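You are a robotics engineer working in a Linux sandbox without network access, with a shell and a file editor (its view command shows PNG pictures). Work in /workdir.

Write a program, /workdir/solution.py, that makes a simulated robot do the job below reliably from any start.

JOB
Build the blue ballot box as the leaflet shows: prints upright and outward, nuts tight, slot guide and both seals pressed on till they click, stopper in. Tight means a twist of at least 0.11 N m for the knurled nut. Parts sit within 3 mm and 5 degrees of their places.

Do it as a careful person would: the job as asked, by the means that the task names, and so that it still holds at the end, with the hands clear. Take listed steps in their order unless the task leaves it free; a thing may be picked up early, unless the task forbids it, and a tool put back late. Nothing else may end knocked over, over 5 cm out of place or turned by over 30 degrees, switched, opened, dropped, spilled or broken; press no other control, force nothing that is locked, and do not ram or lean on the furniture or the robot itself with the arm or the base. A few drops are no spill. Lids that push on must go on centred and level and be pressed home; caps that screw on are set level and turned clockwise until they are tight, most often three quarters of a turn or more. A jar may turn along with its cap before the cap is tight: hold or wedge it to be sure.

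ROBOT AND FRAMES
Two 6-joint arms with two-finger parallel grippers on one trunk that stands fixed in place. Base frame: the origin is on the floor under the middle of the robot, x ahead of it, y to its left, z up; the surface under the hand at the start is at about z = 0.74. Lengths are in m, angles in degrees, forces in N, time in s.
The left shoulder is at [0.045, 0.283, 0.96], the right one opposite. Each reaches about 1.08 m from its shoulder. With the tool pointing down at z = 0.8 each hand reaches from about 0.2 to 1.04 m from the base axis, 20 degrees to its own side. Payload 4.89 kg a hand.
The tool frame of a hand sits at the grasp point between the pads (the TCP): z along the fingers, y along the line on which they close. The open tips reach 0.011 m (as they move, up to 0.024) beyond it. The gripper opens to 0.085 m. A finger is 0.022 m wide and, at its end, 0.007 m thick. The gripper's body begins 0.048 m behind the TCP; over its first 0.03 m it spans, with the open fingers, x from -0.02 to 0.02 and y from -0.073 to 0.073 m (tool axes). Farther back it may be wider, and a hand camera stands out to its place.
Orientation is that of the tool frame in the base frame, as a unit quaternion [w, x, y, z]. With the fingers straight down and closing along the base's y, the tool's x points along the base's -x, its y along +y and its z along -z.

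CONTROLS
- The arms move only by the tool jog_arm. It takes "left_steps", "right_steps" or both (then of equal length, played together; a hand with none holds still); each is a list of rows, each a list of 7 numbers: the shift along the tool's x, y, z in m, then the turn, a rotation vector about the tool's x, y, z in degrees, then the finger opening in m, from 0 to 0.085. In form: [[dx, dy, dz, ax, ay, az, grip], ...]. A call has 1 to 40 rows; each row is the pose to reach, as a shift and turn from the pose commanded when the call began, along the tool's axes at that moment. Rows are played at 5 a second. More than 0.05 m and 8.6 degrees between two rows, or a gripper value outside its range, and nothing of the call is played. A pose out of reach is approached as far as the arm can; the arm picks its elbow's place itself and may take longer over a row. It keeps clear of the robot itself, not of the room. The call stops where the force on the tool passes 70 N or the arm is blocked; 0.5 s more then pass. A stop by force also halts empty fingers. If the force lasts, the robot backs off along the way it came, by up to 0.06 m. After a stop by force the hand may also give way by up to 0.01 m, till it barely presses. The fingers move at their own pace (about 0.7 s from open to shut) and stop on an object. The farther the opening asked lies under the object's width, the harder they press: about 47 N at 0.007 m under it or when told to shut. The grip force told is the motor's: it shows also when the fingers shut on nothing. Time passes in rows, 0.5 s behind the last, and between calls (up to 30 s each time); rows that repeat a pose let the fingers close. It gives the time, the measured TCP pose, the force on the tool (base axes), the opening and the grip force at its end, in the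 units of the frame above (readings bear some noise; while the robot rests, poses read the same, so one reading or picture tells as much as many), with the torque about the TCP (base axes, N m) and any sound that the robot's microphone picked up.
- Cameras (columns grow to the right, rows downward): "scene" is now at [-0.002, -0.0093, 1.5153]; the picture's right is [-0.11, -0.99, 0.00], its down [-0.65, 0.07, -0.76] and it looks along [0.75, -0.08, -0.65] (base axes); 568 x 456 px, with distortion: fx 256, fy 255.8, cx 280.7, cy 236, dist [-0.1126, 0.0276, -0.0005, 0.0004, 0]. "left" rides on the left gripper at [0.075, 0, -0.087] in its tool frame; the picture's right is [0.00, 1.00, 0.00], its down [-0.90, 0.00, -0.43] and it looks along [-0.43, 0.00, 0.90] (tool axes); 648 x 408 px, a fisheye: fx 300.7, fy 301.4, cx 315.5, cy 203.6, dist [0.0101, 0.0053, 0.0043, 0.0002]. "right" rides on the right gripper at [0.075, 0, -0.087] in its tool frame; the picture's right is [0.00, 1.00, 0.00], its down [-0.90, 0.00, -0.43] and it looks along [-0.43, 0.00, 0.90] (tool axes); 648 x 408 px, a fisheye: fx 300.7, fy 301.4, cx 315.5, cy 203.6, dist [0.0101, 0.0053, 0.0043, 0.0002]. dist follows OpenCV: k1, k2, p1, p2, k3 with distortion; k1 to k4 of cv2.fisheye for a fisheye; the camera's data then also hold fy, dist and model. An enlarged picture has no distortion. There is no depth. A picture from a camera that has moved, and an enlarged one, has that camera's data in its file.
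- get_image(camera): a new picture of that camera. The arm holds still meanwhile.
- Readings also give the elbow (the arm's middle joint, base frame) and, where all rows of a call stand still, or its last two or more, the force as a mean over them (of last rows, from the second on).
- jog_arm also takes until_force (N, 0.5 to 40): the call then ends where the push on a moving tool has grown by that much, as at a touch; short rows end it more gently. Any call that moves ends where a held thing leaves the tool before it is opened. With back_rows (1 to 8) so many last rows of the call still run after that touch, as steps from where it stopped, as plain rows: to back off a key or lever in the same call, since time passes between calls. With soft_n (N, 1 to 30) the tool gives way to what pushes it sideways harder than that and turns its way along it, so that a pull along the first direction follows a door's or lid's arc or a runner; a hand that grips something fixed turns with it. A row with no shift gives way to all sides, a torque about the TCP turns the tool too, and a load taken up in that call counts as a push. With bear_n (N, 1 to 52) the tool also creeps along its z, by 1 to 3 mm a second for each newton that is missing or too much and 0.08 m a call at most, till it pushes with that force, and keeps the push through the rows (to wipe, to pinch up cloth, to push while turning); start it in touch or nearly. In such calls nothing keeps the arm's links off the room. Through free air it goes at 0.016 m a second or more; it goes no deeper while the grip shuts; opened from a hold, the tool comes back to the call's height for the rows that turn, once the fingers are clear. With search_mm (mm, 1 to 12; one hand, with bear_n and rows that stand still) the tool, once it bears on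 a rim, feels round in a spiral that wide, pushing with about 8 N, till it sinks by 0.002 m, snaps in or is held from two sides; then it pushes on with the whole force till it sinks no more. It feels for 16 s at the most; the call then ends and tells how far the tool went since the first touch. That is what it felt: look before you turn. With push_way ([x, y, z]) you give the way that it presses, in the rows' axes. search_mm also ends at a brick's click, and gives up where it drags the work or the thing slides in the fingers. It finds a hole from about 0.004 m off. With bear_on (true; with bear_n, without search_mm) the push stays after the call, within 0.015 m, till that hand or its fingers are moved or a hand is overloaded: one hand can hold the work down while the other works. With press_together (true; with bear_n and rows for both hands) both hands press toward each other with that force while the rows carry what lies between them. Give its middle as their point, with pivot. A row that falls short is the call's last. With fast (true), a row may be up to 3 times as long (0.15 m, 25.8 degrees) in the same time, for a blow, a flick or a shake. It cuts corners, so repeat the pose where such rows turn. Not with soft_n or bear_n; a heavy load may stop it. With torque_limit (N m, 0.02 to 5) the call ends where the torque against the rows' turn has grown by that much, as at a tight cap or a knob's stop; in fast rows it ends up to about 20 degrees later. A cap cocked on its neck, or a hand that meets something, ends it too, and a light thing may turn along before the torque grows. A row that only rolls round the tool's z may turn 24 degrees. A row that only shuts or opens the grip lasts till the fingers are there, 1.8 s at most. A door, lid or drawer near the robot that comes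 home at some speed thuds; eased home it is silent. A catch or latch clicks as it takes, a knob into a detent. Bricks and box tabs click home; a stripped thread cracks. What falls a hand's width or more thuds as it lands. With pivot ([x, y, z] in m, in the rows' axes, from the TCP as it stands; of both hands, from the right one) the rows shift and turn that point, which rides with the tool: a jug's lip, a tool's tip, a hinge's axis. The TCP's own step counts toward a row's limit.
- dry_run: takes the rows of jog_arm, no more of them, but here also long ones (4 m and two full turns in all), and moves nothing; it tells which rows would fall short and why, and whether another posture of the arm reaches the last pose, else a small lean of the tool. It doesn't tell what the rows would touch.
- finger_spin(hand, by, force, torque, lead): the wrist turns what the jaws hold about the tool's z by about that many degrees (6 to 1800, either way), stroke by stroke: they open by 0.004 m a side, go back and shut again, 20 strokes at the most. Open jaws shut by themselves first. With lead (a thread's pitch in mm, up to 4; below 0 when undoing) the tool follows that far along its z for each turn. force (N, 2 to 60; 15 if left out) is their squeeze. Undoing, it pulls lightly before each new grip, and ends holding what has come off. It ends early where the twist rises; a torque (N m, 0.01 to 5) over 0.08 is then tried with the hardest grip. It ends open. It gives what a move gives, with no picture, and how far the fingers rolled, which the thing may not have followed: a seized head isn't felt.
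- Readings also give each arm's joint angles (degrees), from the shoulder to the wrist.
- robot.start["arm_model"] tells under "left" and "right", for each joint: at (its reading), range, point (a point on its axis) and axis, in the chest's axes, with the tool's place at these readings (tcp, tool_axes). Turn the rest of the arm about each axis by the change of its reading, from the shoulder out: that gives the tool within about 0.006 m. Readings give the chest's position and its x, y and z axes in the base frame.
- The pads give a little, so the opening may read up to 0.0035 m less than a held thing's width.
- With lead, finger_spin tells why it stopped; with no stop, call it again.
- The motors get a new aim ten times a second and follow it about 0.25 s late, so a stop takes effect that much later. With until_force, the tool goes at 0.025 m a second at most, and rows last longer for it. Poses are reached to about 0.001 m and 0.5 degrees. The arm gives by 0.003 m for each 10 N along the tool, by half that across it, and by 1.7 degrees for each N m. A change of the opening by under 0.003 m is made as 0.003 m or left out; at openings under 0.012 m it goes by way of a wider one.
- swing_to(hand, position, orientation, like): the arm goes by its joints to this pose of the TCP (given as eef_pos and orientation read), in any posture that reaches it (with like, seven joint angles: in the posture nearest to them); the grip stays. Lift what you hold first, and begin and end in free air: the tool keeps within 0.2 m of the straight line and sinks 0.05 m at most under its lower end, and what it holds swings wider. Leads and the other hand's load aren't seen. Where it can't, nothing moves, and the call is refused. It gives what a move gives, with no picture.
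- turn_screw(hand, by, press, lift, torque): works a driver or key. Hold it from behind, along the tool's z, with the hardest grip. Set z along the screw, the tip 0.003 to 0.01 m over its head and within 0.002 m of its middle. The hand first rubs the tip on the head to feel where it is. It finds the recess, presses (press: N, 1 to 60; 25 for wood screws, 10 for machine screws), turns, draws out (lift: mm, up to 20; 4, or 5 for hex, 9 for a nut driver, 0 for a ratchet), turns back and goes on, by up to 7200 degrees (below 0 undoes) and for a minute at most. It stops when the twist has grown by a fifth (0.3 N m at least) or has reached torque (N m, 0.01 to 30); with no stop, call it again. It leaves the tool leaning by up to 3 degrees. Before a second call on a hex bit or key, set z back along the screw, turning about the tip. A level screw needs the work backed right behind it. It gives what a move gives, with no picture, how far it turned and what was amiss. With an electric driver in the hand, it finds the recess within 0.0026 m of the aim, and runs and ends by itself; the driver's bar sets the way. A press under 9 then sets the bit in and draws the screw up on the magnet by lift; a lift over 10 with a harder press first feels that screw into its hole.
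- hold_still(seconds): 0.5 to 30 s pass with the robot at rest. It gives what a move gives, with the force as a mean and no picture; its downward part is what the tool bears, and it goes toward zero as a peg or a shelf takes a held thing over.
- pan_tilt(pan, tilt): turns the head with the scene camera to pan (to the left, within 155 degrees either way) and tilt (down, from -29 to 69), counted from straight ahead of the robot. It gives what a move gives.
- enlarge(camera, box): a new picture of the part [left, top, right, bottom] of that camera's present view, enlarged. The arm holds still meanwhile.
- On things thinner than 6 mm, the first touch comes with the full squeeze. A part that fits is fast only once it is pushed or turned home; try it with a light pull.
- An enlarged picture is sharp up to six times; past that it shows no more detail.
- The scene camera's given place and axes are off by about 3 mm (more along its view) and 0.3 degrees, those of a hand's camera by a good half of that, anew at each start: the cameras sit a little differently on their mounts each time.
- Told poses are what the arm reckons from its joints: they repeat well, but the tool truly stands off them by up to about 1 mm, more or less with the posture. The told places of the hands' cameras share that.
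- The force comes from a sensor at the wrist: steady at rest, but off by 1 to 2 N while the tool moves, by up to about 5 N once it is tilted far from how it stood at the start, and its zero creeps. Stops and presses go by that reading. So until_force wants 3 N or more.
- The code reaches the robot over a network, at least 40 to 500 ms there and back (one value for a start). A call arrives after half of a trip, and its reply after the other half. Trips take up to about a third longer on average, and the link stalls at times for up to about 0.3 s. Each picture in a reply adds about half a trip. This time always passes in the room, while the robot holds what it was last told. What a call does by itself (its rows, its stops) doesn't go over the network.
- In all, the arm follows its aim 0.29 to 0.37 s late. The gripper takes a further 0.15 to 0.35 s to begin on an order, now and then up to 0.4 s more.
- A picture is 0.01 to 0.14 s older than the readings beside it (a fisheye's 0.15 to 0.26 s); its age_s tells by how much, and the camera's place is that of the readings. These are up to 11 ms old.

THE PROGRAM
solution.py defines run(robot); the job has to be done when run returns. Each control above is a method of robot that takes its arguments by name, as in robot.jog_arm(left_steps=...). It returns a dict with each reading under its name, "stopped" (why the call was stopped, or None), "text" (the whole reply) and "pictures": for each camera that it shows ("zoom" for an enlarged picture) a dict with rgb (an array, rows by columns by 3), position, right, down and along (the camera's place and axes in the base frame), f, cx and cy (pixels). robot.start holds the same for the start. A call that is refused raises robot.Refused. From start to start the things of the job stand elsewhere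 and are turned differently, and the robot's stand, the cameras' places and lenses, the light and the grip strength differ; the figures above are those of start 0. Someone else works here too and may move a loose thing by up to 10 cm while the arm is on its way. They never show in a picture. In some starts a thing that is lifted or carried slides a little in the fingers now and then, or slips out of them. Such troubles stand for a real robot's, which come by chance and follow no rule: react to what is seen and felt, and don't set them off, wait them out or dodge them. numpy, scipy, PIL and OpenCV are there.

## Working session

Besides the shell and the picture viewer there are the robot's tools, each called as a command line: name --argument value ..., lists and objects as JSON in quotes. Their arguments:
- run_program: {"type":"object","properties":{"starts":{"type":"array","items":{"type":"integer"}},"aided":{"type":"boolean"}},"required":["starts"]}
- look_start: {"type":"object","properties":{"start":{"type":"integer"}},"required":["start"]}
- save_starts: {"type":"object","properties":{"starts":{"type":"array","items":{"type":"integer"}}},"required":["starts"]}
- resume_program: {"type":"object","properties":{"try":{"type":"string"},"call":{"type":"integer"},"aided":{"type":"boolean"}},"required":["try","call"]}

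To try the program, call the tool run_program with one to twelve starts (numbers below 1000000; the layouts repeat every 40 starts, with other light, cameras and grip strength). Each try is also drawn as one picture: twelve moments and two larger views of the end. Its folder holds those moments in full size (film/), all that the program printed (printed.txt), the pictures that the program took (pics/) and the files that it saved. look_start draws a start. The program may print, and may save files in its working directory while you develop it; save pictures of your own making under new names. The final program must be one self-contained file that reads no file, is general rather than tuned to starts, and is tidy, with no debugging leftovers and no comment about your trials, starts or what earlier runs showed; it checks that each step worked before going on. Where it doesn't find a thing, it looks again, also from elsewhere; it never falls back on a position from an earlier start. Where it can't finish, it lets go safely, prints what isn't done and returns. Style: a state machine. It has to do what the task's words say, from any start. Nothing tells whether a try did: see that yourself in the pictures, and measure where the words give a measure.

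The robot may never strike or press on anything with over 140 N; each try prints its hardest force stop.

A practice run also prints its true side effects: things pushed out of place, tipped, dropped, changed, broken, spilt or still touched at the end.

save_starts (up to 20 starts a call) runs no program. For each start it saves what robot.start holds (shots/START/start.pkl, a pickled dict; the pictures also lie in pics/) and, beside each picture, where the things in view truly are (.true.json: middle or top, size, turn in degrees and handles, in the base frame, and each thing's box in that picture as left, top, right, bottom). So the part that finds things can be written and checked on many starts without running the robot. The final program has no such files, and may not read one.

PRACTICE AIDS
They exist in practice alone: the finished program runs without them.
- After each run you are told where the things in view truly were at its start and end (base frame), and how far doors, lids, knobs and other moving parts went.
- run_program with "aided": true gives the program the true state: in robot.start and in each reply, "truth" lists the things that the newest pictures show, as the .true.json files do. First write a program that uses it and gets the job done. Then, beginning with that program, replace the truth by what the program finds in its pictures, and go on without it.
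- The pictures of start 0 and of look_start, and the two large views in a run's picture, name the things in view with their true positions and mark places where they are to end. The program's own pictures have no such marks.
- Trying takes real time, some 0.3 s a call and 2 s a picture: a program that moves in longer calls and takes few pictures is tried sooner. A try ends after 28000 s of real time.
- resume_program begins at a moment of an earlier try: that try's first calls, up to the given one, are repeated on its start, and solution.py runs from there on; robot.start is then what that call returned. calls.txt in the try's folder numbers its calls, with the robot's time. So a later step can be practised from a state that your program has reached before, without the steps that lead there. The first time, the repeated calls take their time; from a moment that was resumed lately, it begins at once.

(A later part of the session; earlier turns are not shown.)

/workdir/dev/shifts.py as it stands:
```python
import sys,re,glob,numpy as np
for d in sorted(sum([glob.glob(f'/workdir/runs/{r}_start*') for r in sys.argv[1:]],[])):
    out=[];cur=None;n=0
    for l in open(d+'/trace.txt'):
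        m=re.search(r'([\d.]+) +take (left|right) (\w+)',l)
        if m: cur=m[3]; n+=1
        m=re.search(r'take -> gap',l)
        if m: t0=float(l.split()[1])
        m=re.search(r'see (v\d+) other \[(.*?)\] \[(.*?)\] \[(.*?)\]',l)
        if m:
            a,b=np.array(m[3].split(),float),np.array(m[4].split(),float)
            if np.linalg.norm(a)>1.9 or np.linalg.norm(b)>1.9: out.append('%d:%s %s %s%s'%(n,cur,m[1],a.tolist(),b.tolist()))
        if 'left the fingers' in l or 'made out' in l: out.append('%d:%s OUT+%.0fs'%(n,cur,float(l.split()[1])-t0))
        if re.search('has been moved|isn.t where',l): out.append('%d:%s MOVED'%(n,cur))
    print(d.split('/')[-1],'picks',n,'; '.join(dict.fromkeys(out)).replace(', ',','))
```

```bash
cd /workdir; cat dev/debug.py; cat dev/resume.sh dev/build.sh dev/lv.py; cat dev/fake.py; ls runs | tail -30
```

```text
# ---- development only
import pickle, time, zlib, base64, traceback
np.set_printoptions(precision=4, suppress=True, linewidth=200)
LOG, TRACE, SPY, T0 = [], [], [], time.time()
def note(*a): TRACE.append('%4d %6.1f ' % (SPY[0].n, SPY[0].clock) + ' '.join(map(str, a)))
def say(*a): note(*a); print(TRACE[-1], flush=True)
def show(T): return '%.4f %.4f %.4f yaw %.2f lean %.2f' % (*T[:3, 3], yaw_of(T), lean_of(T))
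def diff(A, B): return '%s %s' % (np.round((A - B)[:3, 3] * 1000, 1), np.round(rotvec_of(A @ inv(B)), 1))
def name_of(shape): return next((k for k, s in SHAPES.items() if s is shape), 'other')
class Spy:
    def __init__(s, robot): s.r, s.n, s.Refused, s.start, s.texts, s.clock = robot, 0, robot.Refused, robot.start, [], 0.0
    def __getattr__(s, name):
        def call(**k):
            r = getattr(s.r, name)(**k); s.n += 1; s.clock = r.get('clock', s.clock)
            s.texts.append('%d %s %s\n%s\n' % (s.n, name, {a: (len(b), np.round(b[-1], 4).tolist()) if a.endswith('steps') else b for a, b in k.items()}, r['text']))
            odd = [l for l in r['text'].splitlines() if l.startswith(('heard', 'stopped'))]
            h = 'left' if 'left_steps' in k else 'right'
            if odd: note('     !', h, '; '.join(o.replace('stopped in ', '').replace('the force on the tool changed by as much as was asked', 'touch').split(';')[0] for o in odd)[:110], np.round(r[h + '_contact_force'], 1), 'z %.4f' % r[h + '_eef_pos'][2], 'gap', r[h + '_finger_gap'])
            return r
        return call
_view = Arm.view
def _logged(self, points, *a, **k):
    v = _view(self, points, *a, **k); v.index = len(LOG)
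    LOG.append(dict(n=SPY[0].n, hand=self.name, tool=self.pose.copy(), gap=self.gap, camera=v.camera.copy(), fix=self.mount_error.copy(), fits=[],
                    f=v.f, cx=v.centre[0], cy=v.centre[1], jpg=cv2.imencode('.png', v.rgb.astype(np.uint8))[1]))
    return v
Arm.view = _logged
_fit_near = fit_near
def fit_near(view, shape, pose, spreads, screens):
    shares = []
    global locate
    _locate = locate
    def locate(*a, **k):
        r = _locate(*a, **k); shares.append(r); return r
    try: seen = _fit_near(view, shape, pose, spreads, screens)
    finally: locate = _locate
    LOG[view.index]['fits'].append(dict(solids=[s.points for s in shape.solids], sharp=[s.sharp for s in shape.solids], lines=shape.lines, prior=pose, spreads=spreads, fits=shares, seen=seen, camera=view.camera.copy(),
                                        screens=[(name_of(s), T) for s, T in screens]))
    note('   see v%d' % view.index, name_of(shape), [round(s, 2) for _, s in shares], diff(seen, pose) if seen is not None else 'NONE')
    return seen
def traced(cls, name, before=None, after=None):
    f = getattr(cls, name)
    def g(s, *a, **k):
        if before: note(' ', name, before(s, *a, **k))
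        r = f(s, *a, **k)
        if after: note(' ', name, '->', after(s, r, *a, **k))
        return r
    setattr(cls, name, g)
traced(Builder, 'take', lambda s, arm, t, g: '%s %s at %s tilt %d' % (arm.name, t.kind, show(t.pose), lean_of(t.pose @ g.pose @ DOWN)), lambda s, r, arm, t, g: 'gap %.4f' % arm.gap)
traced(Builder, 'slide', lambda s, arm, t, goal: '%s %s' % (t.kind, diff(goal, t.pose)), lambda s, r, arm, t, goal: diff(t.pose, goal))
traced(Builder, 'set_down', lambda s, arm, pose, *a: show(pose))
traced(Builder, 'settle', None, lambda s, r, arm, pose: diff(arm.load.pose, pose))
traced(Builder, 'insert', None, lambda s, r, arm, seat, pose: diff(arm.load.pose, pose) + ' f %s' % arm.force)
traced(Builder, 'screw_down', None, lambda s, r, seat: show(seat.part.pose))
traced(Builder, 'press_home', lambda s, seat: s.right.heard, lambda s, r, seat: s.right.heard)
traced(Crew, 'search', lambda s, kind: kind)
traced(Crew, 'find_again', lambda s, t: t.kind)
traced(Arm, 'calibrate', None, lambda s, r: '%s %.2f %s' % (s.name, s.trust, diff(s.mount_error, np.eye(4))))
traced(Bench, 'survey', None, lambda s, r, views: 'edge %.3f missing %s\n' % (s.edge, s.missing()) + '\n'.join('      %s %s' % (t.kind, show(t.pose)) for t in s.things))
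def checkpoint(job, spy):
    b = job.bench; T = b.things; ix = lambda t: T.index(t) if t in T else None
    S = dict(n=spy.n, bench=dict(b.__dict__, things=None), things=[dict(t.__dict__, shape=None, carrier=ix(t.carrier), haunts=[(p, ix(c)) for p, c in t.haunts]) for t in T],
             arms=[dict(a.__dict__, robot=None, load=ix(a.load), lens=dict(a.lens, rgb=np.zeros(a.lens['rgb'].shape, np.uint8))) for a in (job.builder.right, job.builder.left)],
             seats=[dict(s.__dict__, part=ix(s.part)) for s in job.seats], state=job.state.name, interrupted=job.interrupted.name,
             trouble=(str(job.trouble), ix(getattr(job.trouble, 'missed', None))))
    return zlib.compress(pickle.dumps(S))
def restore(job, blob, spy):
    S = pickle.loads(zlib.decompress(base64.b64decode(blob))); b = job.bench; b.__dict__.update(S['bench'], things=[]); spy.n = S['n']
    th = lambda i: None if i is None else b.things[i]
    for d in S['things']:
        t = b.add(d['kind'], d['pose']); t.__dict__.update(d, shape=t.shape)
    for t in b.things: t.carrier, t.haunts = th(t.carrier), [(p, th(c)) for p, c in t.haunts]
    for a, d in zip((job.builder.right, job.builder.left), S['arms']): a.__dict__.update(d, robot=spy, load=th(d['load']))
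    for s, d in zip(job.seats, S['seats']): s.__dict__.update({k: v for k, v in d.items() if k in ('done', 'strokes')}, part=th(d['part']))
    job.state, job.interrupted, job.trouble = State[S['state']], State[S['interrupted']], Trouble(S['trouble'][0], th(S['trouble'][1]))
RESUME, STOP_AT = None, None
def run(robot):
    spy = Spy(robot); SPY[:] = [spy]; CP = {}
    if RESUME:
        class Stub: start = dict(robot.start, arm_model={h: dict(point=[[0, 0, 0]]) for h in ('left', 'right')}, pictures={h: dict(position=[0, 0, 0], right=[1, 0, 0], down=[0, 1, 0], along=[0, 0, 1]) for h in ('left', 'right')}, **{'chest position': [0, 0, 0]})
        for h in ('left', 'right'): Stub.start.update({h + '_orientation': [1, 0, 0, 0], h + '_eef_pos': [0, 0, 0], h + '_finger_gap': 0, h + '_contact_force': [0, 0, 0]})
        spy.start = Stub.start
    job = Job(spy)
    if RESUME: restore(job, RESUME, spy)
    try:
        last = None
        while job.state is not State.END and job.state.name != STOP_AT:
            CP[spy.n] = checkpoint(job, spy)
            note('==', job.state.name, 'wall %d cpu %d' % (time.time() - T0, time.process_time()))
            before = job.trouble
            job.state = job.step()
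            if job.trouble is not before: note('TROUBLE', job.trouble, '|', ' < '.join(f.name for f in traceback.extract_tb(job.trouble.__traceback__)[::-1] if f.name != 'g'))
        CP[spy.n] = checkpoint(job, spy)
        say('end wall %d cpu %d' % (time.time() - T0, time.process_time()))
    except Exception:
        traceback.print_exc(); note(traceback.format_exc())
    finally:
        pickle.dump(LOG, open('log.pkl', 'wb')); pickle.dump(CP, open('cp.pkl', 'wb'))
        open('trace.txt', 'w').write('\n'.join(TRACE) + '\n'); open('texts.txt', 'w').write('\n'.join(spy.texts))
#!/bin/sh
# usage: resume.sh run call [STOP_STATE] -> builds solution.py with that checkpoint
cd /workdir; dev/build.sh dev/debug.py
python3 - "$1" "$2" "$3" >> solution.py <<'P'
import sys,glob,pickle,base64
C=pickle.load(open(glob.glob('runs/%s*/cp.pkl'%sys.argv[1])[0],'rb'))
print("RESUME = '%s'"%base64.b64encode(C[int(sys.argv[2])]).decode()); print("STOP_AT = %r"%(sys.argv[3] or None))
P
#!/bin/sh
# usage: build.sh [extra files]
cd /workdir && cat dev/p[0-9]_*.py "$@" > solution.py && python3 -c "import ast;ast.parse(open('solution.py').read())"
exec(open('/workdir/dev/layouts.py').read())
import functools
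@functools.lru_cache(8)
def log_of(run): return load(run)
def case(run,i,k=0):
    e=log_of(run)[i]; f=e['fits'][k]; v=view_of(e); v.camera=f['camera']
    shape=Shape([Solid(p,s) for p,s in zip(f['solids'],f.get('sharp',[True]*99))],f['lines']); screens=[(SHAPES[n],T) for n,T in f['screens']]
    return v,shape,f,screens
def overlay(v,shape,poses,screens,gain=1.4,size=None,crop=False):
    im=np.clip(v.rgb[...,::-1]*gain,0,255).astype(np.uint8); uvs=[]
    for T,col in zip(poses,[(0,255,0),(0,0,255),(255,255,0)]):
        if T is None: continue
        uv=v.project(apply(T,outline(v,shape,T,screens,6)[0])); uvs.append(uv)
        for u,w in uv: cv2.circle(im,(int(u*16),int(w*16)),16,col,-1,cv2.LINE_AA,4)
    if crop:
        a=np.vstack(uvs); o=np.maximum(a.min(0)-25,0).astype(int); h=(a.max(0)+25).astype(int); im=im[o[1]:h[1],o[0]:h[0]]
    if size: s=size/max(im.shape[:2]); im=cv2.resize(im,None,fx=s,fy=s,interpolation=cv2.INTER_AREA if s<1 else cv2.INTER_CUBIC)
    return im
def tile(ims,cols,name='/tmp/m.png',labels=None):
    h=max(i.shape[0] for i in ims); w=max(i.shape[1] for i in ims); rows=-(-len(ims)//cols); out=np.zeros((h*rows,w*cols,3),np.uint8)
    for k,im in enumerate(ims):
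        y,x=h*(k//cols),w*(k%cols); out[y:y+im.shape[0],x:x+im.shape[1]]=im
        if labels: cv2.putText(out,labels[k],(x+4,y+18),0,0.6,(0,255,255),2)
    cv2.imwrite(name,out)
def diff(A, B): return '%s %s' % (np.round((A - B)[:3, 3] * 1000, 1), np.round(rotvec_of(A @ inv(B)), 1))
if __name__=='__main__' and len(sys.argv)>1 and sys.argv[0].endswith('lv.py'):
    ims=[];lab=[]
    for a in sys.argv[1:]:
        run,i,*k=a.split(':'); e=log_of(run)[int(i)]
        if not e['fits'] or k==['r']: im=np.clip(view_of(e).rgb[...,::-1]*1.4,0,255).astype(np.uint8); ims.append(cv2.resize(im,(600,600*im.shape[0]//im.shape[1])))
        else:
            v,shape,f,scr=case(run,int(i),int(k[0]) if k else 0); ims.append(overlay(v,shape,[f['seen'],f['prior']],scr,size=600))
        lab.append(a[-12:])
    tile(ims,min(3,len(ims)),labels=lab)
import zlib
def job_at(run,call=None,robot=None):
    C=load(run,'cp.pkl'); n=max(k for k in C if call is None or k<=call); S=pickle.loads(zlib.decompress(C[n]))
    class R:
        start=start_of(int(run.split('start')[1])); Refused=ValueError
    job=Job(robot or R); b=job.bench; b.__dict__.update(S['bench'],things=[]); th=lambda i: None if i is None else b.things[i]
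    for d in S['things']: t=b.add(d['kind'],d['pose']); t.__dict__.update(d,shape=t.shape)
    for t in b.things: t.carrier,t.haunts=th(t.carrier),[(p,th(c)) for p,c in t.haunts]
    for a,d in zip((job.builder.right,job.builder.left),S['arms']): a.__dict__.update(d,robot=robot,load=th(d['load']))
    for s,d in zip(job.seats,S['seats']): s.__dict__.update(done=d['done'],part=th(d['part']))
    job.state=State[S['state']]; return job
def survey_views(run): return [view_of(e) for i,e in enumerate(log_of(run)[:12]) if i not in (0,5)]
"""Offline check of planning: a kinematic robot, true poses instead of pictures."""
exec(open('/workdir/dev/layouts.py').read())
import re, traceback
class Fake:
    class Refused(Exception): pass
    def __init__(s, n):
        s.start = start_of(n); s.T = {}; s.g = dict(left=.085, right=.085); s.t = 0; s.calls = 0; s.arms = {}
        for h in ('left', 'right'): s.T[h] = Arm(s, h).pose
        s.floor = None; s.width = {}
    def reply(s, stopped=None, text=''):
        r = dict(stopped=stopped, text=text)
        for h in s.T:
            x, y, z, w = Rotation.from_matrix(s.T[h][:3, :3]).as_quat()
            r.update({h + '_orientation': [w, x, y, z], h + '_eef_pos': s.T[h][:3, 3], h + '_finger_gap': max(s.g[h], s.width.get(h, 0)), h + '_contact_force': [0, 0, 0]})
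        return r
    def jog_arm(s, left_steps=None, right_steps=None, until_force=None, torque_limit=None, bear_n=None):
        h, rows = ('left', left_steps) if left_steps else ('right', right_steps); T0 = s.T[h]; a = s.arms[h]; s.calls += 1; s.t += 0.7
        assert 1 <= len(rows) <= 40
        for r in rows:
            T = T0 @ nudge(r[:6]); d = inv(s.T[h]) @ T; rv = rotvec_of(d)
            assert norm(d[:3, 3]) <= 0.05 and (norm(rv) <= 8.6 or (norm(rv[:2]) < 0.01 and abs(rv[2]) <= 24)), (d[:3, 3], rv)
            s.t += max(0.2, norm(d[:3, 3]) / 0.025 if until_force else 0)
            if a.slack(T) < 0 or abs(a.twist(T)) > 175 or abs(a.twist(T) - a.twist(s.T[h])) > 60:
                print('   !! reach', h, round(a.slack(T), 4), round(a.twist(T)), T[:3, 3]); return s.reply(text='hand out of reach')
            if s.floor is not None and until_force and T[2, 3] < s.floor: return s.reply('force')
            if abs(r[6] - s.g[h]) > 0.002: s.t += 0.8
            s.T[h], s.g[h] = T, r[6]
            if r[6] > s.width.get(h, 0) + 0.003: s.width[h] = 0
        return s.reply('torque' if torque_limit and s.strokes() else None, 'heard: snap' if bear_n else '')
    def strokes(s):
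        s.nut.pose = at(z=-0.00072) @ s.nut.pose; return s.nut.pose[2, 3] < 0.8645
    def finger_spin(s, **k): s.t += 18; return s.reply(text='rose to the torque')
class B(Builder):
    def view(s, arm, points): s.robot.t += 0.5; return None
    def measure(s, arm, t): s.robot.t += 0.5; return t.pose
    def measure_load(s, *a): pass
    def rod_shift(s, *a): return np.eye(4)
    def close_on(s, arm, thing, grip):
        s.robot.width[arm.name] = 0; f = arm.fingers
        def fingers(g): s.robot.width[arm.name] = grip.width; f(g)
        arm.fingers = fingers; Builder.close_on(s, arm, thing, grip); del arm.fingers
        tilt = lean_of(arm.pose @ DOWN)
        if (abs(tilt - 40) > 1 or inv(arm.hold)[0, 3] > 0) and arm.name == 'left' if thing.kind in PANELS else tilt > 11: s.notes.append('%s%d%s' % (thing.kind, round(tilt), 'x' * int(thing.kind in PANELS and inv(arm.hold)[0, 3] > 0)))
    def insert(s, arm, seat, pose):
        s.robot.floor = (at(z=seat.rest - 0.0005) @ pose @ inv(arm.hold))[2, 3]; Builder.insert(s, arm, seat, pose); s.robot.floor = None
    def set_down(s, arm, pose, blind=False):
        s.notes.append('ASIDE:' + arm.load.kind); s.robot.floor = (pose @ inv(arm.hold))[2, 3]; Builder.set_down(s, arm, pose); s.robot.floor = None
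    def screw_down(s, seat): s.robot.nut = seat.part; Builder.screw_down(s, seat)
    def press_home(s, seat):
        s.robot.floor = seat.part.pose[2, 3] + seat.part.shape.high[2] + 0.024; Builder.press_home(s, seat); s.robot.floor = None
    def slide(s, arm, t, goal):
        s.notes.append('SLIDE:%s(%d,%d,%d)' % (t.kind, *np.round((goal - t.pose)[:2, 3] * 1000), round(wrap(yaw_of(goal) - yaw_of(t.pose))))); Builder.slide(s, arm, t, goal)
fit_near = lambda *a: None
print_faces = lambda *a: True
Arm.calibrate = lambda s: None
def trial(n):
    r = Fake(n); job = Job(r); b = job.builder = B(r); b.notes = []; r.arms = dict(left=b.left, right=b.right); t0 = time.process_time()
    b.scan(SPOTS); bench = job.bench = b.bench = bench_of(n); bench.edge = min(t.pose[0, 3] for t in bench.things) - 0.06
    bench.edge = float(np.clip(bench.one('holder').pose[0, 3] - 0.11, 0.55, 0.64))
    rng = np.random.default_rng(n); bench.fence()
    def scatter(kind, x, y):
        while True:
            P = at(bench.edge + rng.uniform(*x), rng.uniform(*y) + bench.one('base').pose[1, 3], TABLE) @ rz(rng.uniform(-100, -80))
            if clearance(SHAPES[kind].boxes(P), bench.boxes()) > 0.015: return bench.add(kind, P)
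    if not bench.all('stand'): scatter('stand', (0.13, 0.19), (-0.44, -0.33))
    while len(bench.all('nut')) < 4: scatter('nut', (0.04, 0.36), (-0.45, 0.1))
    job.state = State.MAKE_ROOM
    try: job.run()
    except Exception: traceback.print_exc()
    print(n, 't', int(r.t), 'calls', r.calls, 'cpu', int(time.process_time() - t0), *b.notes, flush=True)
if __name__ == '__main__':
    for n in map(int, sys.argv[1:]): trial(n)
020_start36
021_start39
022_start36
022_start39
022_start7
022_start8
023_start40
023_start44
023_start47
023_start48
023_start51
023_start55
023_start57
023_start64
023_start66
023_start69
023_start78
023_start79
024_start81
024_start82
024_start83
024_start85
024_start86
024_start89
024_start90
024_start92
024_start93
024_start94
024_start96
024_start98
```

```bash
cd /workdir; ls runs/024_start92 runs/024_start92/film; cat dev/layouts.py | head -60; cat dev/tr.sh dev/fakeall.sh; for s in 92 93 96 98; do echo "--- $s"; grep -n "TROUBLE\|heard" runs/024_start$s/trace.txt | cut -c1-200 | tail -14; done
```

```text
runs/024_start92:
calls.txt
cp.pkl
film
film.png
log.pkl
pics
printed.txt
solution.py
texts.txt
trace.txt

runs/024_start92/film:
00_0s.png
01_33s.png
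02_85s.png
03_131s.png
04_166s.png
05_250s.png
06_326s.png
07_468s.png
08_580s.png
09_868s.png
10_1027s.png
11_1188s.png
exec(open('/workdir/dev/tools.py').read())
KINDS={'ballot box base':'base','ballot box top plate':'top','corner post':'post','knurled nut':'nut','printed panel':'printed','red seal':'seal','slot guide':'guide','slot stopper':'stopper','window panel':'window'}
def start_of(s): return pickle.load(open(f'/workdir/shots/{s%40}/start.pkl','rb'))
def bench_of(s):
    b=Bench(); b.edge=0.58; T=things(s)
    for t in sorted(T,key=lambda t:t['centre'][0]):
        k=KINDS[t['name']]; P=at(t['centre'][0],t['centre'][1],t['foot_top_z'][0])@rz(t['yaw'])
        if k=='stopper' and t['tilt']>45: P=at(*t['centre'][:2],TABLE+0.009)@rz(t['yaw'])@rx(90)@at(z=-0.014)
        if k=='stopper' and 0.745<t['foot_top_z'][0]: b.add(k,P,b.add('stand',at(z=-0.007)@P))
        else: b.add(k,P)
    pans=b.all('window')+b.all('printed'); c=np.mean([p.pose[:3,3] for p in pans],0)
    rack=b.add('rack',at(c[0],c[1],TABLE)@rz(yaw_of(pans[0].pose)))
    for p,sl in zip(pans,RACK_SLOTS): p.carrier=rack; p.pose=rack.pose@sl
    f=np.array([p.pose[:3,3] for p in b.all('post')]); w=np.linalg.svd(f-f.mean(0))[2][0]
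    h=b.add('holder',at(*f.mean(0)[:2],TABLE)@rz(np.degrees(np.arctan2(w[1],w[0]))))
    for p in b.all('post'): p.carrier=h
    return b
#!/bin/sh
# usage: tr.sh run_start from to [keep settle]
awk -v a=${2:-0} -v b=${3:-99999} '{ if ($1+0==$1 && $1!="") n=$1; if (n>=a && n<=b) print }' /workdir/runs/$1*/trace.txt | sed -e 's/stopped in row \([0-9]*\) ([a-z]* hand): the force on the tool changed.*as far[a-z ]*/touch row \1 /' -e 's/  */ /g' -e 's/\[ /[/g' | grep -v "${4:-settle}" | cut -c1-190
export OMP_NUM_THREADS=1; cd /workdir
(python3 dev/fake.py $(seq 0 2 39) > /tmp/fa.txt 2>&1 &  python3 dev/fake.py $(seq 1 2 39) > /tmp/fb.txt 2>&1; wait)
echo built $(cat /tmp/fa.txt /tmp/fb.txt | grep -c "is built"); cat /tmp/fa.txt /tmp/fb.txt | grep -v "is built" | grep -v "^[0-9]* t " | sort | uniq -c | sort -rn | head -8 | cut -c1-150
cat /tmp/fa.txt /tmp/fb.txt | grep -A1 "Not done" | grep "^[0-9]* t " | cut -c1-120 | head -5
cat /tmp/fa.txt /tmp/fb.txt | grep "^[0-9]* t " | tr ' ' '\n' | grep -E "^[a-z]+[0-9]+x?$" | sort | uniq -c | tr -s ' \n' ' '
--- 92
50:  62  162.5      ! right heard: thud; row 17 (right hand): the held thing left the tool [0.4 0.4 0.2] z 1.0209 gap 0.0
51:  62  162.5 TROUBLE the post has left the fingers | check_load < arrive < travel < go < align < fit < fit_next < step
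57:  67  170.8 TROUBLE the post doesn't sit in its place | confirm < fit < fit_next < step
198: 177  421.2 TROUBLE no post is to be seen | search < fetch < fit < fit_next < step
244: 221  528.8 TROUBLE no post is to be seen | search < fetch < fit < fit_next < step
290: 265  635.3 TROUBLE no post is to be seen | search < fetch < fit < fit_next < step
336: 309  740.8 TROUBLE no post is to be seen | search < fetch < fit < fit_next < step
382: 353  847.4 TROUBLE no post is to be seen | search < fetch < fit < fit_next < step
428: 397  953.1 TROUBLE no post is to be seen | search < fetch < fit < fit_next < step
474: 442 1059.7 TROUBLE no post is to be seen | search < fetch < fit < fit_next < step
520: 486 1166.3 TROUBLE no post is to be seen | search < fetch < fit < fit_next < step
--- 93
86: 121  313.3 TROUBLE the window sticks on its way down | insert < fit < fit_next < step
252: 450 1229.1      ! right heard: snap [-3.9 -1.4 23.7] z 0.9220 gap 0.0
253: 452 1232.4   press_home -> ['heard: snap']
258: 458 1248.4      ! right heard: thud; row 12 (right hand): the held thing left the tool [ 0.8 -0.8  0.2] z 0.9534 gap 0.0
259: 458 1248.4 TROUBLE the seal has left the fingers | check_load < arrive < travel < go < align < fit < fit_next < step
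264: 461 1252.2 TROUBLE the seal doesn't sit in its place | confirm < fit < fit_next < step
270: 463 1256.5 TROUBLE the seal isn't where it was | update < take < pick < fetch < fit < fit_next < step
299: 467 1266.9 TROUBLE the seal isn't where it was | update < take < pick < fetch < fit < fit_next < step
391: 519 1359.4 TROUBLE the seal isn't where it was | update < take < pick < fetch < fit < fit_next < step
479: 569 1447.3 TROUBLE no seal is to be seen | search < find_again < recover < step
525: 613 1524.7 TROUBLE no seal is to be seen | search < fetch < fit < fit_next < step
571: 657 1602.1 TROUBLE no seal is to be seen | search < fetch < fit < fit_next < step
--- 96
141: 223  542.4 TROUBLE the top has left the fingers | check_load < arrive < travel < go < align < fit < fit_next < step
148: 229  553.9 TROUBLE the top has been moved | update < take < pick < fetch < fit < fit_next < step
156: 236  574.4 TROUBLE the top has left the fingers | check_load < arrive < shift < pick < fetch < fit < fit_next < step
237: 395 1042.9 TROUBLE the right hand can't get at the nut | pick < fetch < fit < fit_next < step
240: 395 1042.9 TROUBLE the right hand can't get at the nut | pick < fetch < fit < fit_next < step
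243: 395 1042.9 TROUBLE the right hand can't get at the nut | pick < fetch < fit < fit_next < step
246: 395 1042.9 TROUBLE the right hand can't get at the nut | pick < fetch < fit < fit_next < step
249: 395 1042.9 TROUBLE the right hand can't get at the nut | pick < fetch < fit < fit_next < step
252: 395 1042.9 TROUBLE the right hand can't get at the nut | pick < fetch < fit < fit_next < step
255: 395 1042.9 TROUBLE the right hand can't get at the nut | pick < fetch < fit < fit_next < step
258: 395 1042.9 TROUBLE the right hand can't get at the nut | pick < fetch < fit < fit_next < step
--- 98
40:  44  109.6 TROUBLE the base didn't slide all the way | slide < make_room < step
49:  52  126.8 TROUBLE the base has been moved | update < slide < make_room < step
119: 163  394.0 TROUBLE the window has left the fingers | check_load < arrive < travel < go < pass_panel < fetch < fit < fit_next < step
125: 168  406.0 TROUBLE the window isn't where it was | update < take < pick < pass_panel < fetch < fit < fit_next < step
131: 175  453.8 TROUBLE the window isn't where it was | update < take < pick < pass_panel < fetch < fit < fit_next < step
137: 180  496.4 TROUBLE the window isn't where it was | update < take < pick < pass_panel < fetch < fit < fit_next < step
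143: 185  537.8 TROUBLE the window isn't where it was | update < take < pick < pass_panel < fetch < fit < fit_next < step
149: 190  579.0 TROUBLE the window isn't where it was | update < take < pick < pass_panel < fetch < fit < fit_next < step
155: 195  621.3 TROUBLE the window isn't where it was | update < take < pick < pass_panel < fetch < fit < fit_next < step
161: 200  663.2 TROUBLE the window isn't where it was | update < take < pick < pass_panel < fetch < fit < fit_next < step
```

View /workdir/runs/024_start96/film.png

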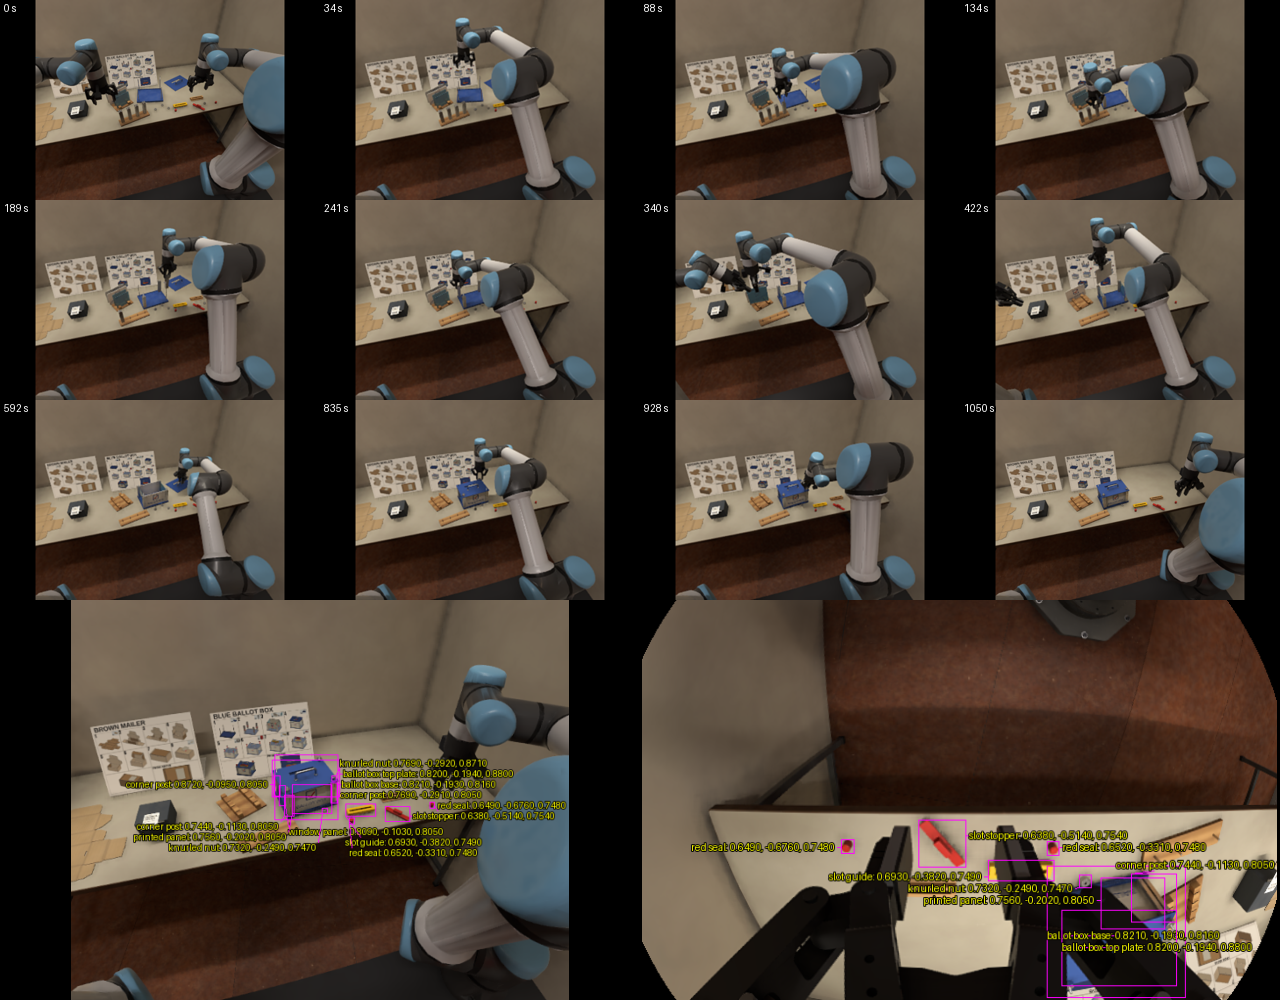

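```bash
cd /workdir; export OMP_NUM_THREADS=1; python3 dev/shifts.py 024 | tail -40; python3 dev/shifts.py 023 | tail -40; for d in runs/02[0-4]*; do grep -h "left the fingers" $d/trace.txt 2>/dev/null | sed "s|^|$(basename $d) |" | cut -c1-170; done
```

```text
024_start81 picks 20 9:printed v51 [-1.8,0.1,-0.7][0.0,0.0,-0.2]; 10:printed OUT+2s; 11:printed v55 [-0.7,5.4,-0.3][0.0,0.1,0.1]
024_start82 picks 20 7:window v37 [-1.1,1.5,0.5][0.0,0.1,-0.0]; 14:nut v82 [-1.9,0.5,-0.0][-0.0,-0.0,-0.0]; 15:nut v95 [-1.7,1.4,-0.0][-0.0,-0.0,-0.0]
024_start83 picks 21 7:window OUT+2s; 8:window MOVED; 9:window v35 [-1.0,2.3,0.4][-0.0,0.0,0.4]; 10:window v46 [0.1,-2.0,0.1][0.0,0.0,-0.2]; 10:window v46 [-0.3,0.6,-5.2][0.6,0.3,-0.0]; 10:window v48 [0.1,-2.2,0.2][0.0,0.0,-0.2]; 12:printed v58 [-0.4,0.8,-0.3][2.1,0.3,0.0]; 12:printed v62 [1.9,-1.5,0.2][0.0,0.0,-0.2]
024_start85 picks 18 
024_start86 picks 19 10:printed v58 [0.0,-1.7,-1.1][0.1,-0.0,0.0]
024_start89 picks 20 8:window v44 [1.0,2.0,-0.2][0.0,0.1,0.1]
024_start90 picks 19 5:window v33 [1.5,1.5,0.8][-0.0,0.0,-0.0]; 7:window v42 [1.5,1.7,0.5][-0.1,0.0,0.0]; 10:top v60 [-0.4,0.2,-0.6][-2.0,3.4,0.2]; 18:guide v129 [0.2,0.1,-7.1][-0.7,-0.4,0.2]
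024_start92 picks 4 3:post OUT+6s
024_start93 picks 19 6:window v35 [-0.1,0.2,2.0][0.2,0.0,0.0]; 6:window v38 [0.2,-0.7,-2.5][0.3,0.1,0.0]; 16:seal OUT+5s; 17:seal MOVED; 18:seal MOVED; 19:seal MOVED
024_start94 picks 19 8:window v44 [-1.9,-0.1,-0.4][-0.0,0.3,-0.0]; 10:printed v58 [0.1,-1.9,-0.5][-0.1,-0.0,0.0]
024_start96 picks 16 6:window v35 [-1.9,-0.3,-0.9][-0.0,0.0,0.0]; 9:printed v56 [0.4,-2.5,-0.5][0.6,0.1,-0.0]; 10:top OUT+4s; 11:top MOVED; 12:top OUT+2s; 14:nut v71 [1.4,1.6,0.2][-0.0,0.0,-0.0]
024_start98 picks 17 3:base MOVED; 10:window OUT+6s; 11:window MOVED; 12:window MOVED; 13:window MOVED; 14:window MOVED; 15:window MOVED; 16:window MOVED; 17:window MOVED
023_start40 picks 6 5:post v26 [-0.4,-0.4,-2.8][0.2,-0.5,-0.1]; 6:post OUT+4s
023_start44 picks 21 4:post v22 [-0.4,-0.5,-3.2][0.2,-0.2,-0.0]; 7:window v37 [-0.9,-0.1,-2.9][-0.0,0.3,0.0]; 20:stopper OUT+3s
023_start47 picks 14 1:guide v13 [-0.1,-0.1,-3.4][0.4,0.2,-0.3]; 13:nut v79 [-1.1,0.0,0.5][0.1,-2.4,0.0]
023_start48 picks 12 1:post v14 [0.0,0.8,-2.0][-0.1,-0.1,-0.1]; 7:printed OUT+2s; 8:printed MOVED; 9:printed MOVED
023_start51 picks 19 7:window v38 [0.6,-1.1,1.5][0.1,-0.2,-0.2]; 19:stopper v132 [-0.1,-0.1,-0.7][-2.8,0.1,0.4]; 19:stopper v133 [-0.0,0.0,1.4][2.6,-0.2,-0.0]; 19:stopper v134 [-0.4,0.1,-1.7][-2.5,0.1,0.0]
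023_start55 picks 19 3:post v20 [-0.2,0.3,-3.0][0.1,0.1,0.3]; 5:post OUT+2s; 19:stopper v152 [-0.2,0.7,-7.4][-1.0,-0.0,-0.2]; 19:stopper v155 [-0.1,-1.3,-1.6][1.1,0.6,-0.1]
023_start57 picks 12 4:post v28 [-0.0,0.0,-2.1][0.2,0.4,0.1]; 8:printed v52 [-0.0,-2.9,-0.0][1.8,0.1,-0.4]; 8:printed v56 [0.2,3.8,0.0][-0.1,0.0,0.0]; 8:printed v58 [-0.2,-4.8,0.3][0.2,-0.0,-0.0]; 8:printed v60 [0.2,5.2,-0.0][-0.0,0.0,0.0]
023_start64 picks 2 2:seal OUT+4s; 2:seal OUT+13s; 2:seal OUT+22s; 2:seal OUT+31s; 2:seal OUT+40s; 2:seal OUT+49s
023_start66 picks 17 2:base MOVED; 3:base MOVED; 11:window v45 [0.5,-1.1,-7.3][1.1,0.4,0.0]; 12:window OUT+2s
023_start69 picks 16 6:post OUT+21s; 10:window v74 [0.1,0.5,-3.9][0.0,-0.0,0.0]; 11:printed v79 [-0.3,-1.1,-0.2][3.1,-0.1,0.2]
023_start78 picks 19 18:stopper v129 [-0.5,0.2,0.7][1.8,1.5,-0.2]; 19:stopper v134 [1.1,-0.2,-2.2][0.7,1.6,0.2]
023_start79 picks 3 
023_start40  101  244.7 TROUBLE the post has left the fingers | check_load < arrive < travel < go < align < fit < fit_next < step
023_start44  511 1216.9 TROUBLE the stopper has left the fingers | check_load < arrive < travel < go < align < fit < fit_next < step
023_start48  152  341.8 TROUBLE the printed has left the fingers | check_load < arrive < shift < pick < pass_panel < fit < fit_next < step
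023_start55   86  212.3 TROUBLE the post has left the fingers | check_load < arrive < shift < pick < fit < fit_next < step
023_start66  191  482.5 TROUBLE the window has left the fingers | check_load < arrive < shift < pick < pass_panel < fit < fit_next < step
023_start69  106  263.7 TROUBLE the post has left the fingers | check_load < sink < insert < fit < fit_next < step
024_start81  204  521.4 TROUBLE the printed has left the fingers | check_load < arrive < shift < pick < pass_panel < fetch < fit < fit_next < step
024_start83  113  281.9 TROUBLE the window has left the fingers | check_load < arrive < shift < pick < pass_panel < fetch < fit < fit_next < step
024_start92   62  162.5 TROUBLE the post has left the fingers | check_load < arrive < travel < go < align < fit < fit_next < step
024_start93  458 1248.4 TROUBLE the seal has left the fingers | check_load < arrive < travel < go < align < fit < fit_next < step
024_start96  223  542.4 TROUBLE the top has left the fingers | check_load < arrive < travel < go < align < fit < fit_next < step
024_start96  236  574.4 TROUBLE the top has left the fingers | check_load < arrive < shift < pick < fetch < fit < fit_next < step
024_start98  163  394.0 TROUBLE the window has left the fingers | check_load < arrive < travel < go < pass_panel < fetch < fit < fit_next < step
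```

```bash
cd /workdir; grep -n "GUIDE" runs/024_start81/trace.txt | head -2; awk '/== GUIDE/{f=1} f' runs/024_start81/trace.txt | head -32 | cut -c1-170; echo; for s in 82 83 98 96; do echo "-- $s"; awk '/== MAKE_ROOM/{f=1} /== POSTS/{f=0} f' runs/024_start$s/trace.txt | grep -v "see v\|== " | cut -c1-170; done
```

```text
279: 490 1343.7 == GUIDE wall 2428 cpu 211
294: 515 1400.5 == GUIDE wall 2521 cpu 215
 490 1343.7 == GUIDE wall 2428 cpu 211
 490 1343.7   take right guide at 0.7813 -0.4223 0.7403 yaw -0.01 lean 0.01 tilt 0
 492 1346.8    see v127 guide [0.89] [-0.3 -1.1 -0.5] [0. 0. 0.]
 494 1354.3   take -> gap 0.0281
 497 1361.3    see v128 top [0.92] [ 1.  -1.2 -0.2] [ 0.1  0.1 -0. ]
 498 1361.3    see v129 other [0.94] [-0.1 -0.2 -0. ] [ 0.2 -0.   0.1]
 501 1368.6   settle -> [ 1.1  0.4 -0.1] [-0.  -0.1 -0.1]
 503 1373.3      ! right row 5 (right hand): touch [-1.  -0.3  2.3] z 0.8942 gap 0.0281
 504 1375.9      ! right row 7 (right hand): touch [-1.8 -0.3  2.7] z 0.8942 gap 0.0281
 505 1378.3   insert -> [1.4 0.6 3.4] [ 0.1 -0.5  0.1] f [-4.8 -2.  13.6]
 508 1383.0    see v130 guide [0.88] [0.5 1.2 0.6] [-0.  0.  0.]
 508 1383.0   press_home []
 511 1391.0      ! right row 10 (right hand): touch [-0.8 -0.9  2. ] z 0.9041 gap 0.0127
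 514 1398.6      ! right heard: snap; row 5 (right hand): the force on the tool passed its limit at 124 N (the readings are from after  [-2.1 -1.2  6.2] z 0.9001 gap 0.01
 515 1400.5   press_home -> ['heard: snap']
 515 1400.5 == GUIDE wall 2521 cpu 215
 515 1400.5 == STOPPER wall 2521 cpu 215
 515 1400.5   take right stopper at 0.7096 -0.6663 0.7400 yaw 71.31 lean 0.00 tilt 0
 519 1409.7    see v131 stopper [0.91] [ 0.3 -1.2 -1.1] [-0.2 -0.   0.2]
 521 1416.7   take -> gap 0.0119
 525 1427.8    see v132 top [0.91] [ 0.  -0.  -0.1] [0.1 0.1 0. ]
 526 1427.8    see v133 other [0.95] [-0.  -0.2  0.5] [-0.1  0.   0.4]
 529 1434.6   settle -> [0.3 0.5 0.2] [-0.1  0.3 -0. ]
 531 1439.9   insert -> [ 0.8 -0.   2.8] [-0.   0.2 -0. ] f [-2.9 -1.5  9.9]
 534 1444.2    see v134 stopper [0.9] [ 0.3 -0.   1. ] [ 0.1  0.1 -0.1]
 534 1444.2   press_home []
 537 1452.1      ! right row 12 (right hand): touch [-1.  -0.9  1.8] z 0.9212 gap 0.0
 542 1464.3   press_home -> []
 542 1464.3 == STOPPER wall 2616 cpu 219
 542 1464.3 == CHECK wall 2616 cpu 219
 544 1467.1    see v135 top [0.89] [-0.2  1.3 -0.1] [0. 0. 0.]
 545 1467.1    see v136 seal [0.93] [-0.   0.2 -0.5] [ 0.1 -0.  -0. ]

-- 82
  24   34.4   slide base [-48.   0.   0.] [0. 0. 0.]
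  24   34.4   take right base at 0.8756 -0.2253 0.7400 yaw 117.82 lean 0.00 tilt 4
  28   76.3   take -> gap 0.0040
  29   78.4      ! right row 6 (right hand): touch [-6.1  0.2  9. ] z 0.7802 gap 0.0
  33   83.9 TROUBLE the base didn't slide all the way | slide < make_room < step
  33   83.9   slide base [-24.   0.   0.] [ 0.  0. -5.]
  33   83.9   take right base at 0.8590 -0.2252 0.7400 yaw 117.17 lean 0.00 tilt 4
  37   95.1   take -> gap 0.0040
  41  100.9   slide -> [2.  0.1 0. ] [0.  0.  0.5]
-- 83
  24   33.2   slide base [-12. -12.   0.] [0. 0. 5.]
  24   33.2   take right base at 0.7862 -0.1024 0.7400 yaw 21.24 lean 0.00 tilt 4
  29   76.6   take -> gap 0.0040
  30   78.0      ! right row 3 (right hand): touch [-0.4 -1.1  3.3] z 0.7804 gap 0.0
  33   81.8 TROUBLE the base didn't slide all the way | slide < make_room < step
  33   81.8   slide base [-12. -12.   0.] [0. 0. 5.]
  33   81.8   take right base at 0.7865 -0.1055 0.7400 yaw 21.42 lean 0.00 tilt 4
  38   93.8   take -> gap 0.0040
  39   95.8      ! right row 4 (right hand): touch [-3.8 -2.9  5.5] z 0.7807 gap 0.0
  43  101.3   slide -> [4.9 3.  0. ] [ 0.   0.  -2.9]
-- 98
  24   32.6   take right guide at 0.6563 -0.1621 0.7399 yaw 49.04 lean 0.04 tilt 0
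  28   73.0   take -> gap 0.0282
  29   74.9   set_down 0.9160 -0.5950 0.7400 yaw 49.04 lean 0.00
  33   86.2      ! right row 10 (right hand): touch [ 0.  -0.3  1.3] z 0.7733 gap 0.0282
  35   89.9   slide base [-60. -36.   0.] [0. 0. 0.]
  35   89.9   take right base at 0.8518 -0.1367 0.7400 yaw 146.32 lean 0.00 tilt 5
  39  102.7   take -> gap 0.0038
  40  104.2      ! right row 4 (right hand): touch [-2.3 -2.5  6.2] z 0.7807 gap 0.0
  44  109.6 TROUBLE the base didn't slide all the way | slide < make_room < step
  44  109.6   slide base [-60. -12.   0.] [0. 0. 0.]
  44  109.6   take right base at 0.8472 -0.1398 0.7400 yaw 145.64 lean 0.00 tilt 5
  48  121.1   take -> gap 0.0038
  49  123.2      ! right row 7 (right hand): the held thing left the tool [ 0.3 -0.4  0.2] z 0.7768 gap 0.0
  52  126.8 TROUBLE the base has been moved | update < slide < make_room < step
  52  126.8   slide base [-48. -12.   0.] [0. 0. 0.]
  52  126.8   take right base at 0.8346 -0.1430 0.7400 yaw 144.70 lean 0.00 tilt 5
  56  140.0   take -> gap 0.0038
  60  146.2   slide -> [2.4 0.3 0. ] [ 0.   0.  -0.4]
-- 96
  24   33.7   slide base [-48. -12.   0.] [ 0.  0. 20.]
  24   33.7   take right base at 0.8723 -0.1816 0.7400 yaw 79.39 lean 0.00 tilt 5
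  28   74.5   take -> gap 0.0040
  32   81.9   slide -> [-0.5  0.   0. ] [ 0.  0. -0.]
```

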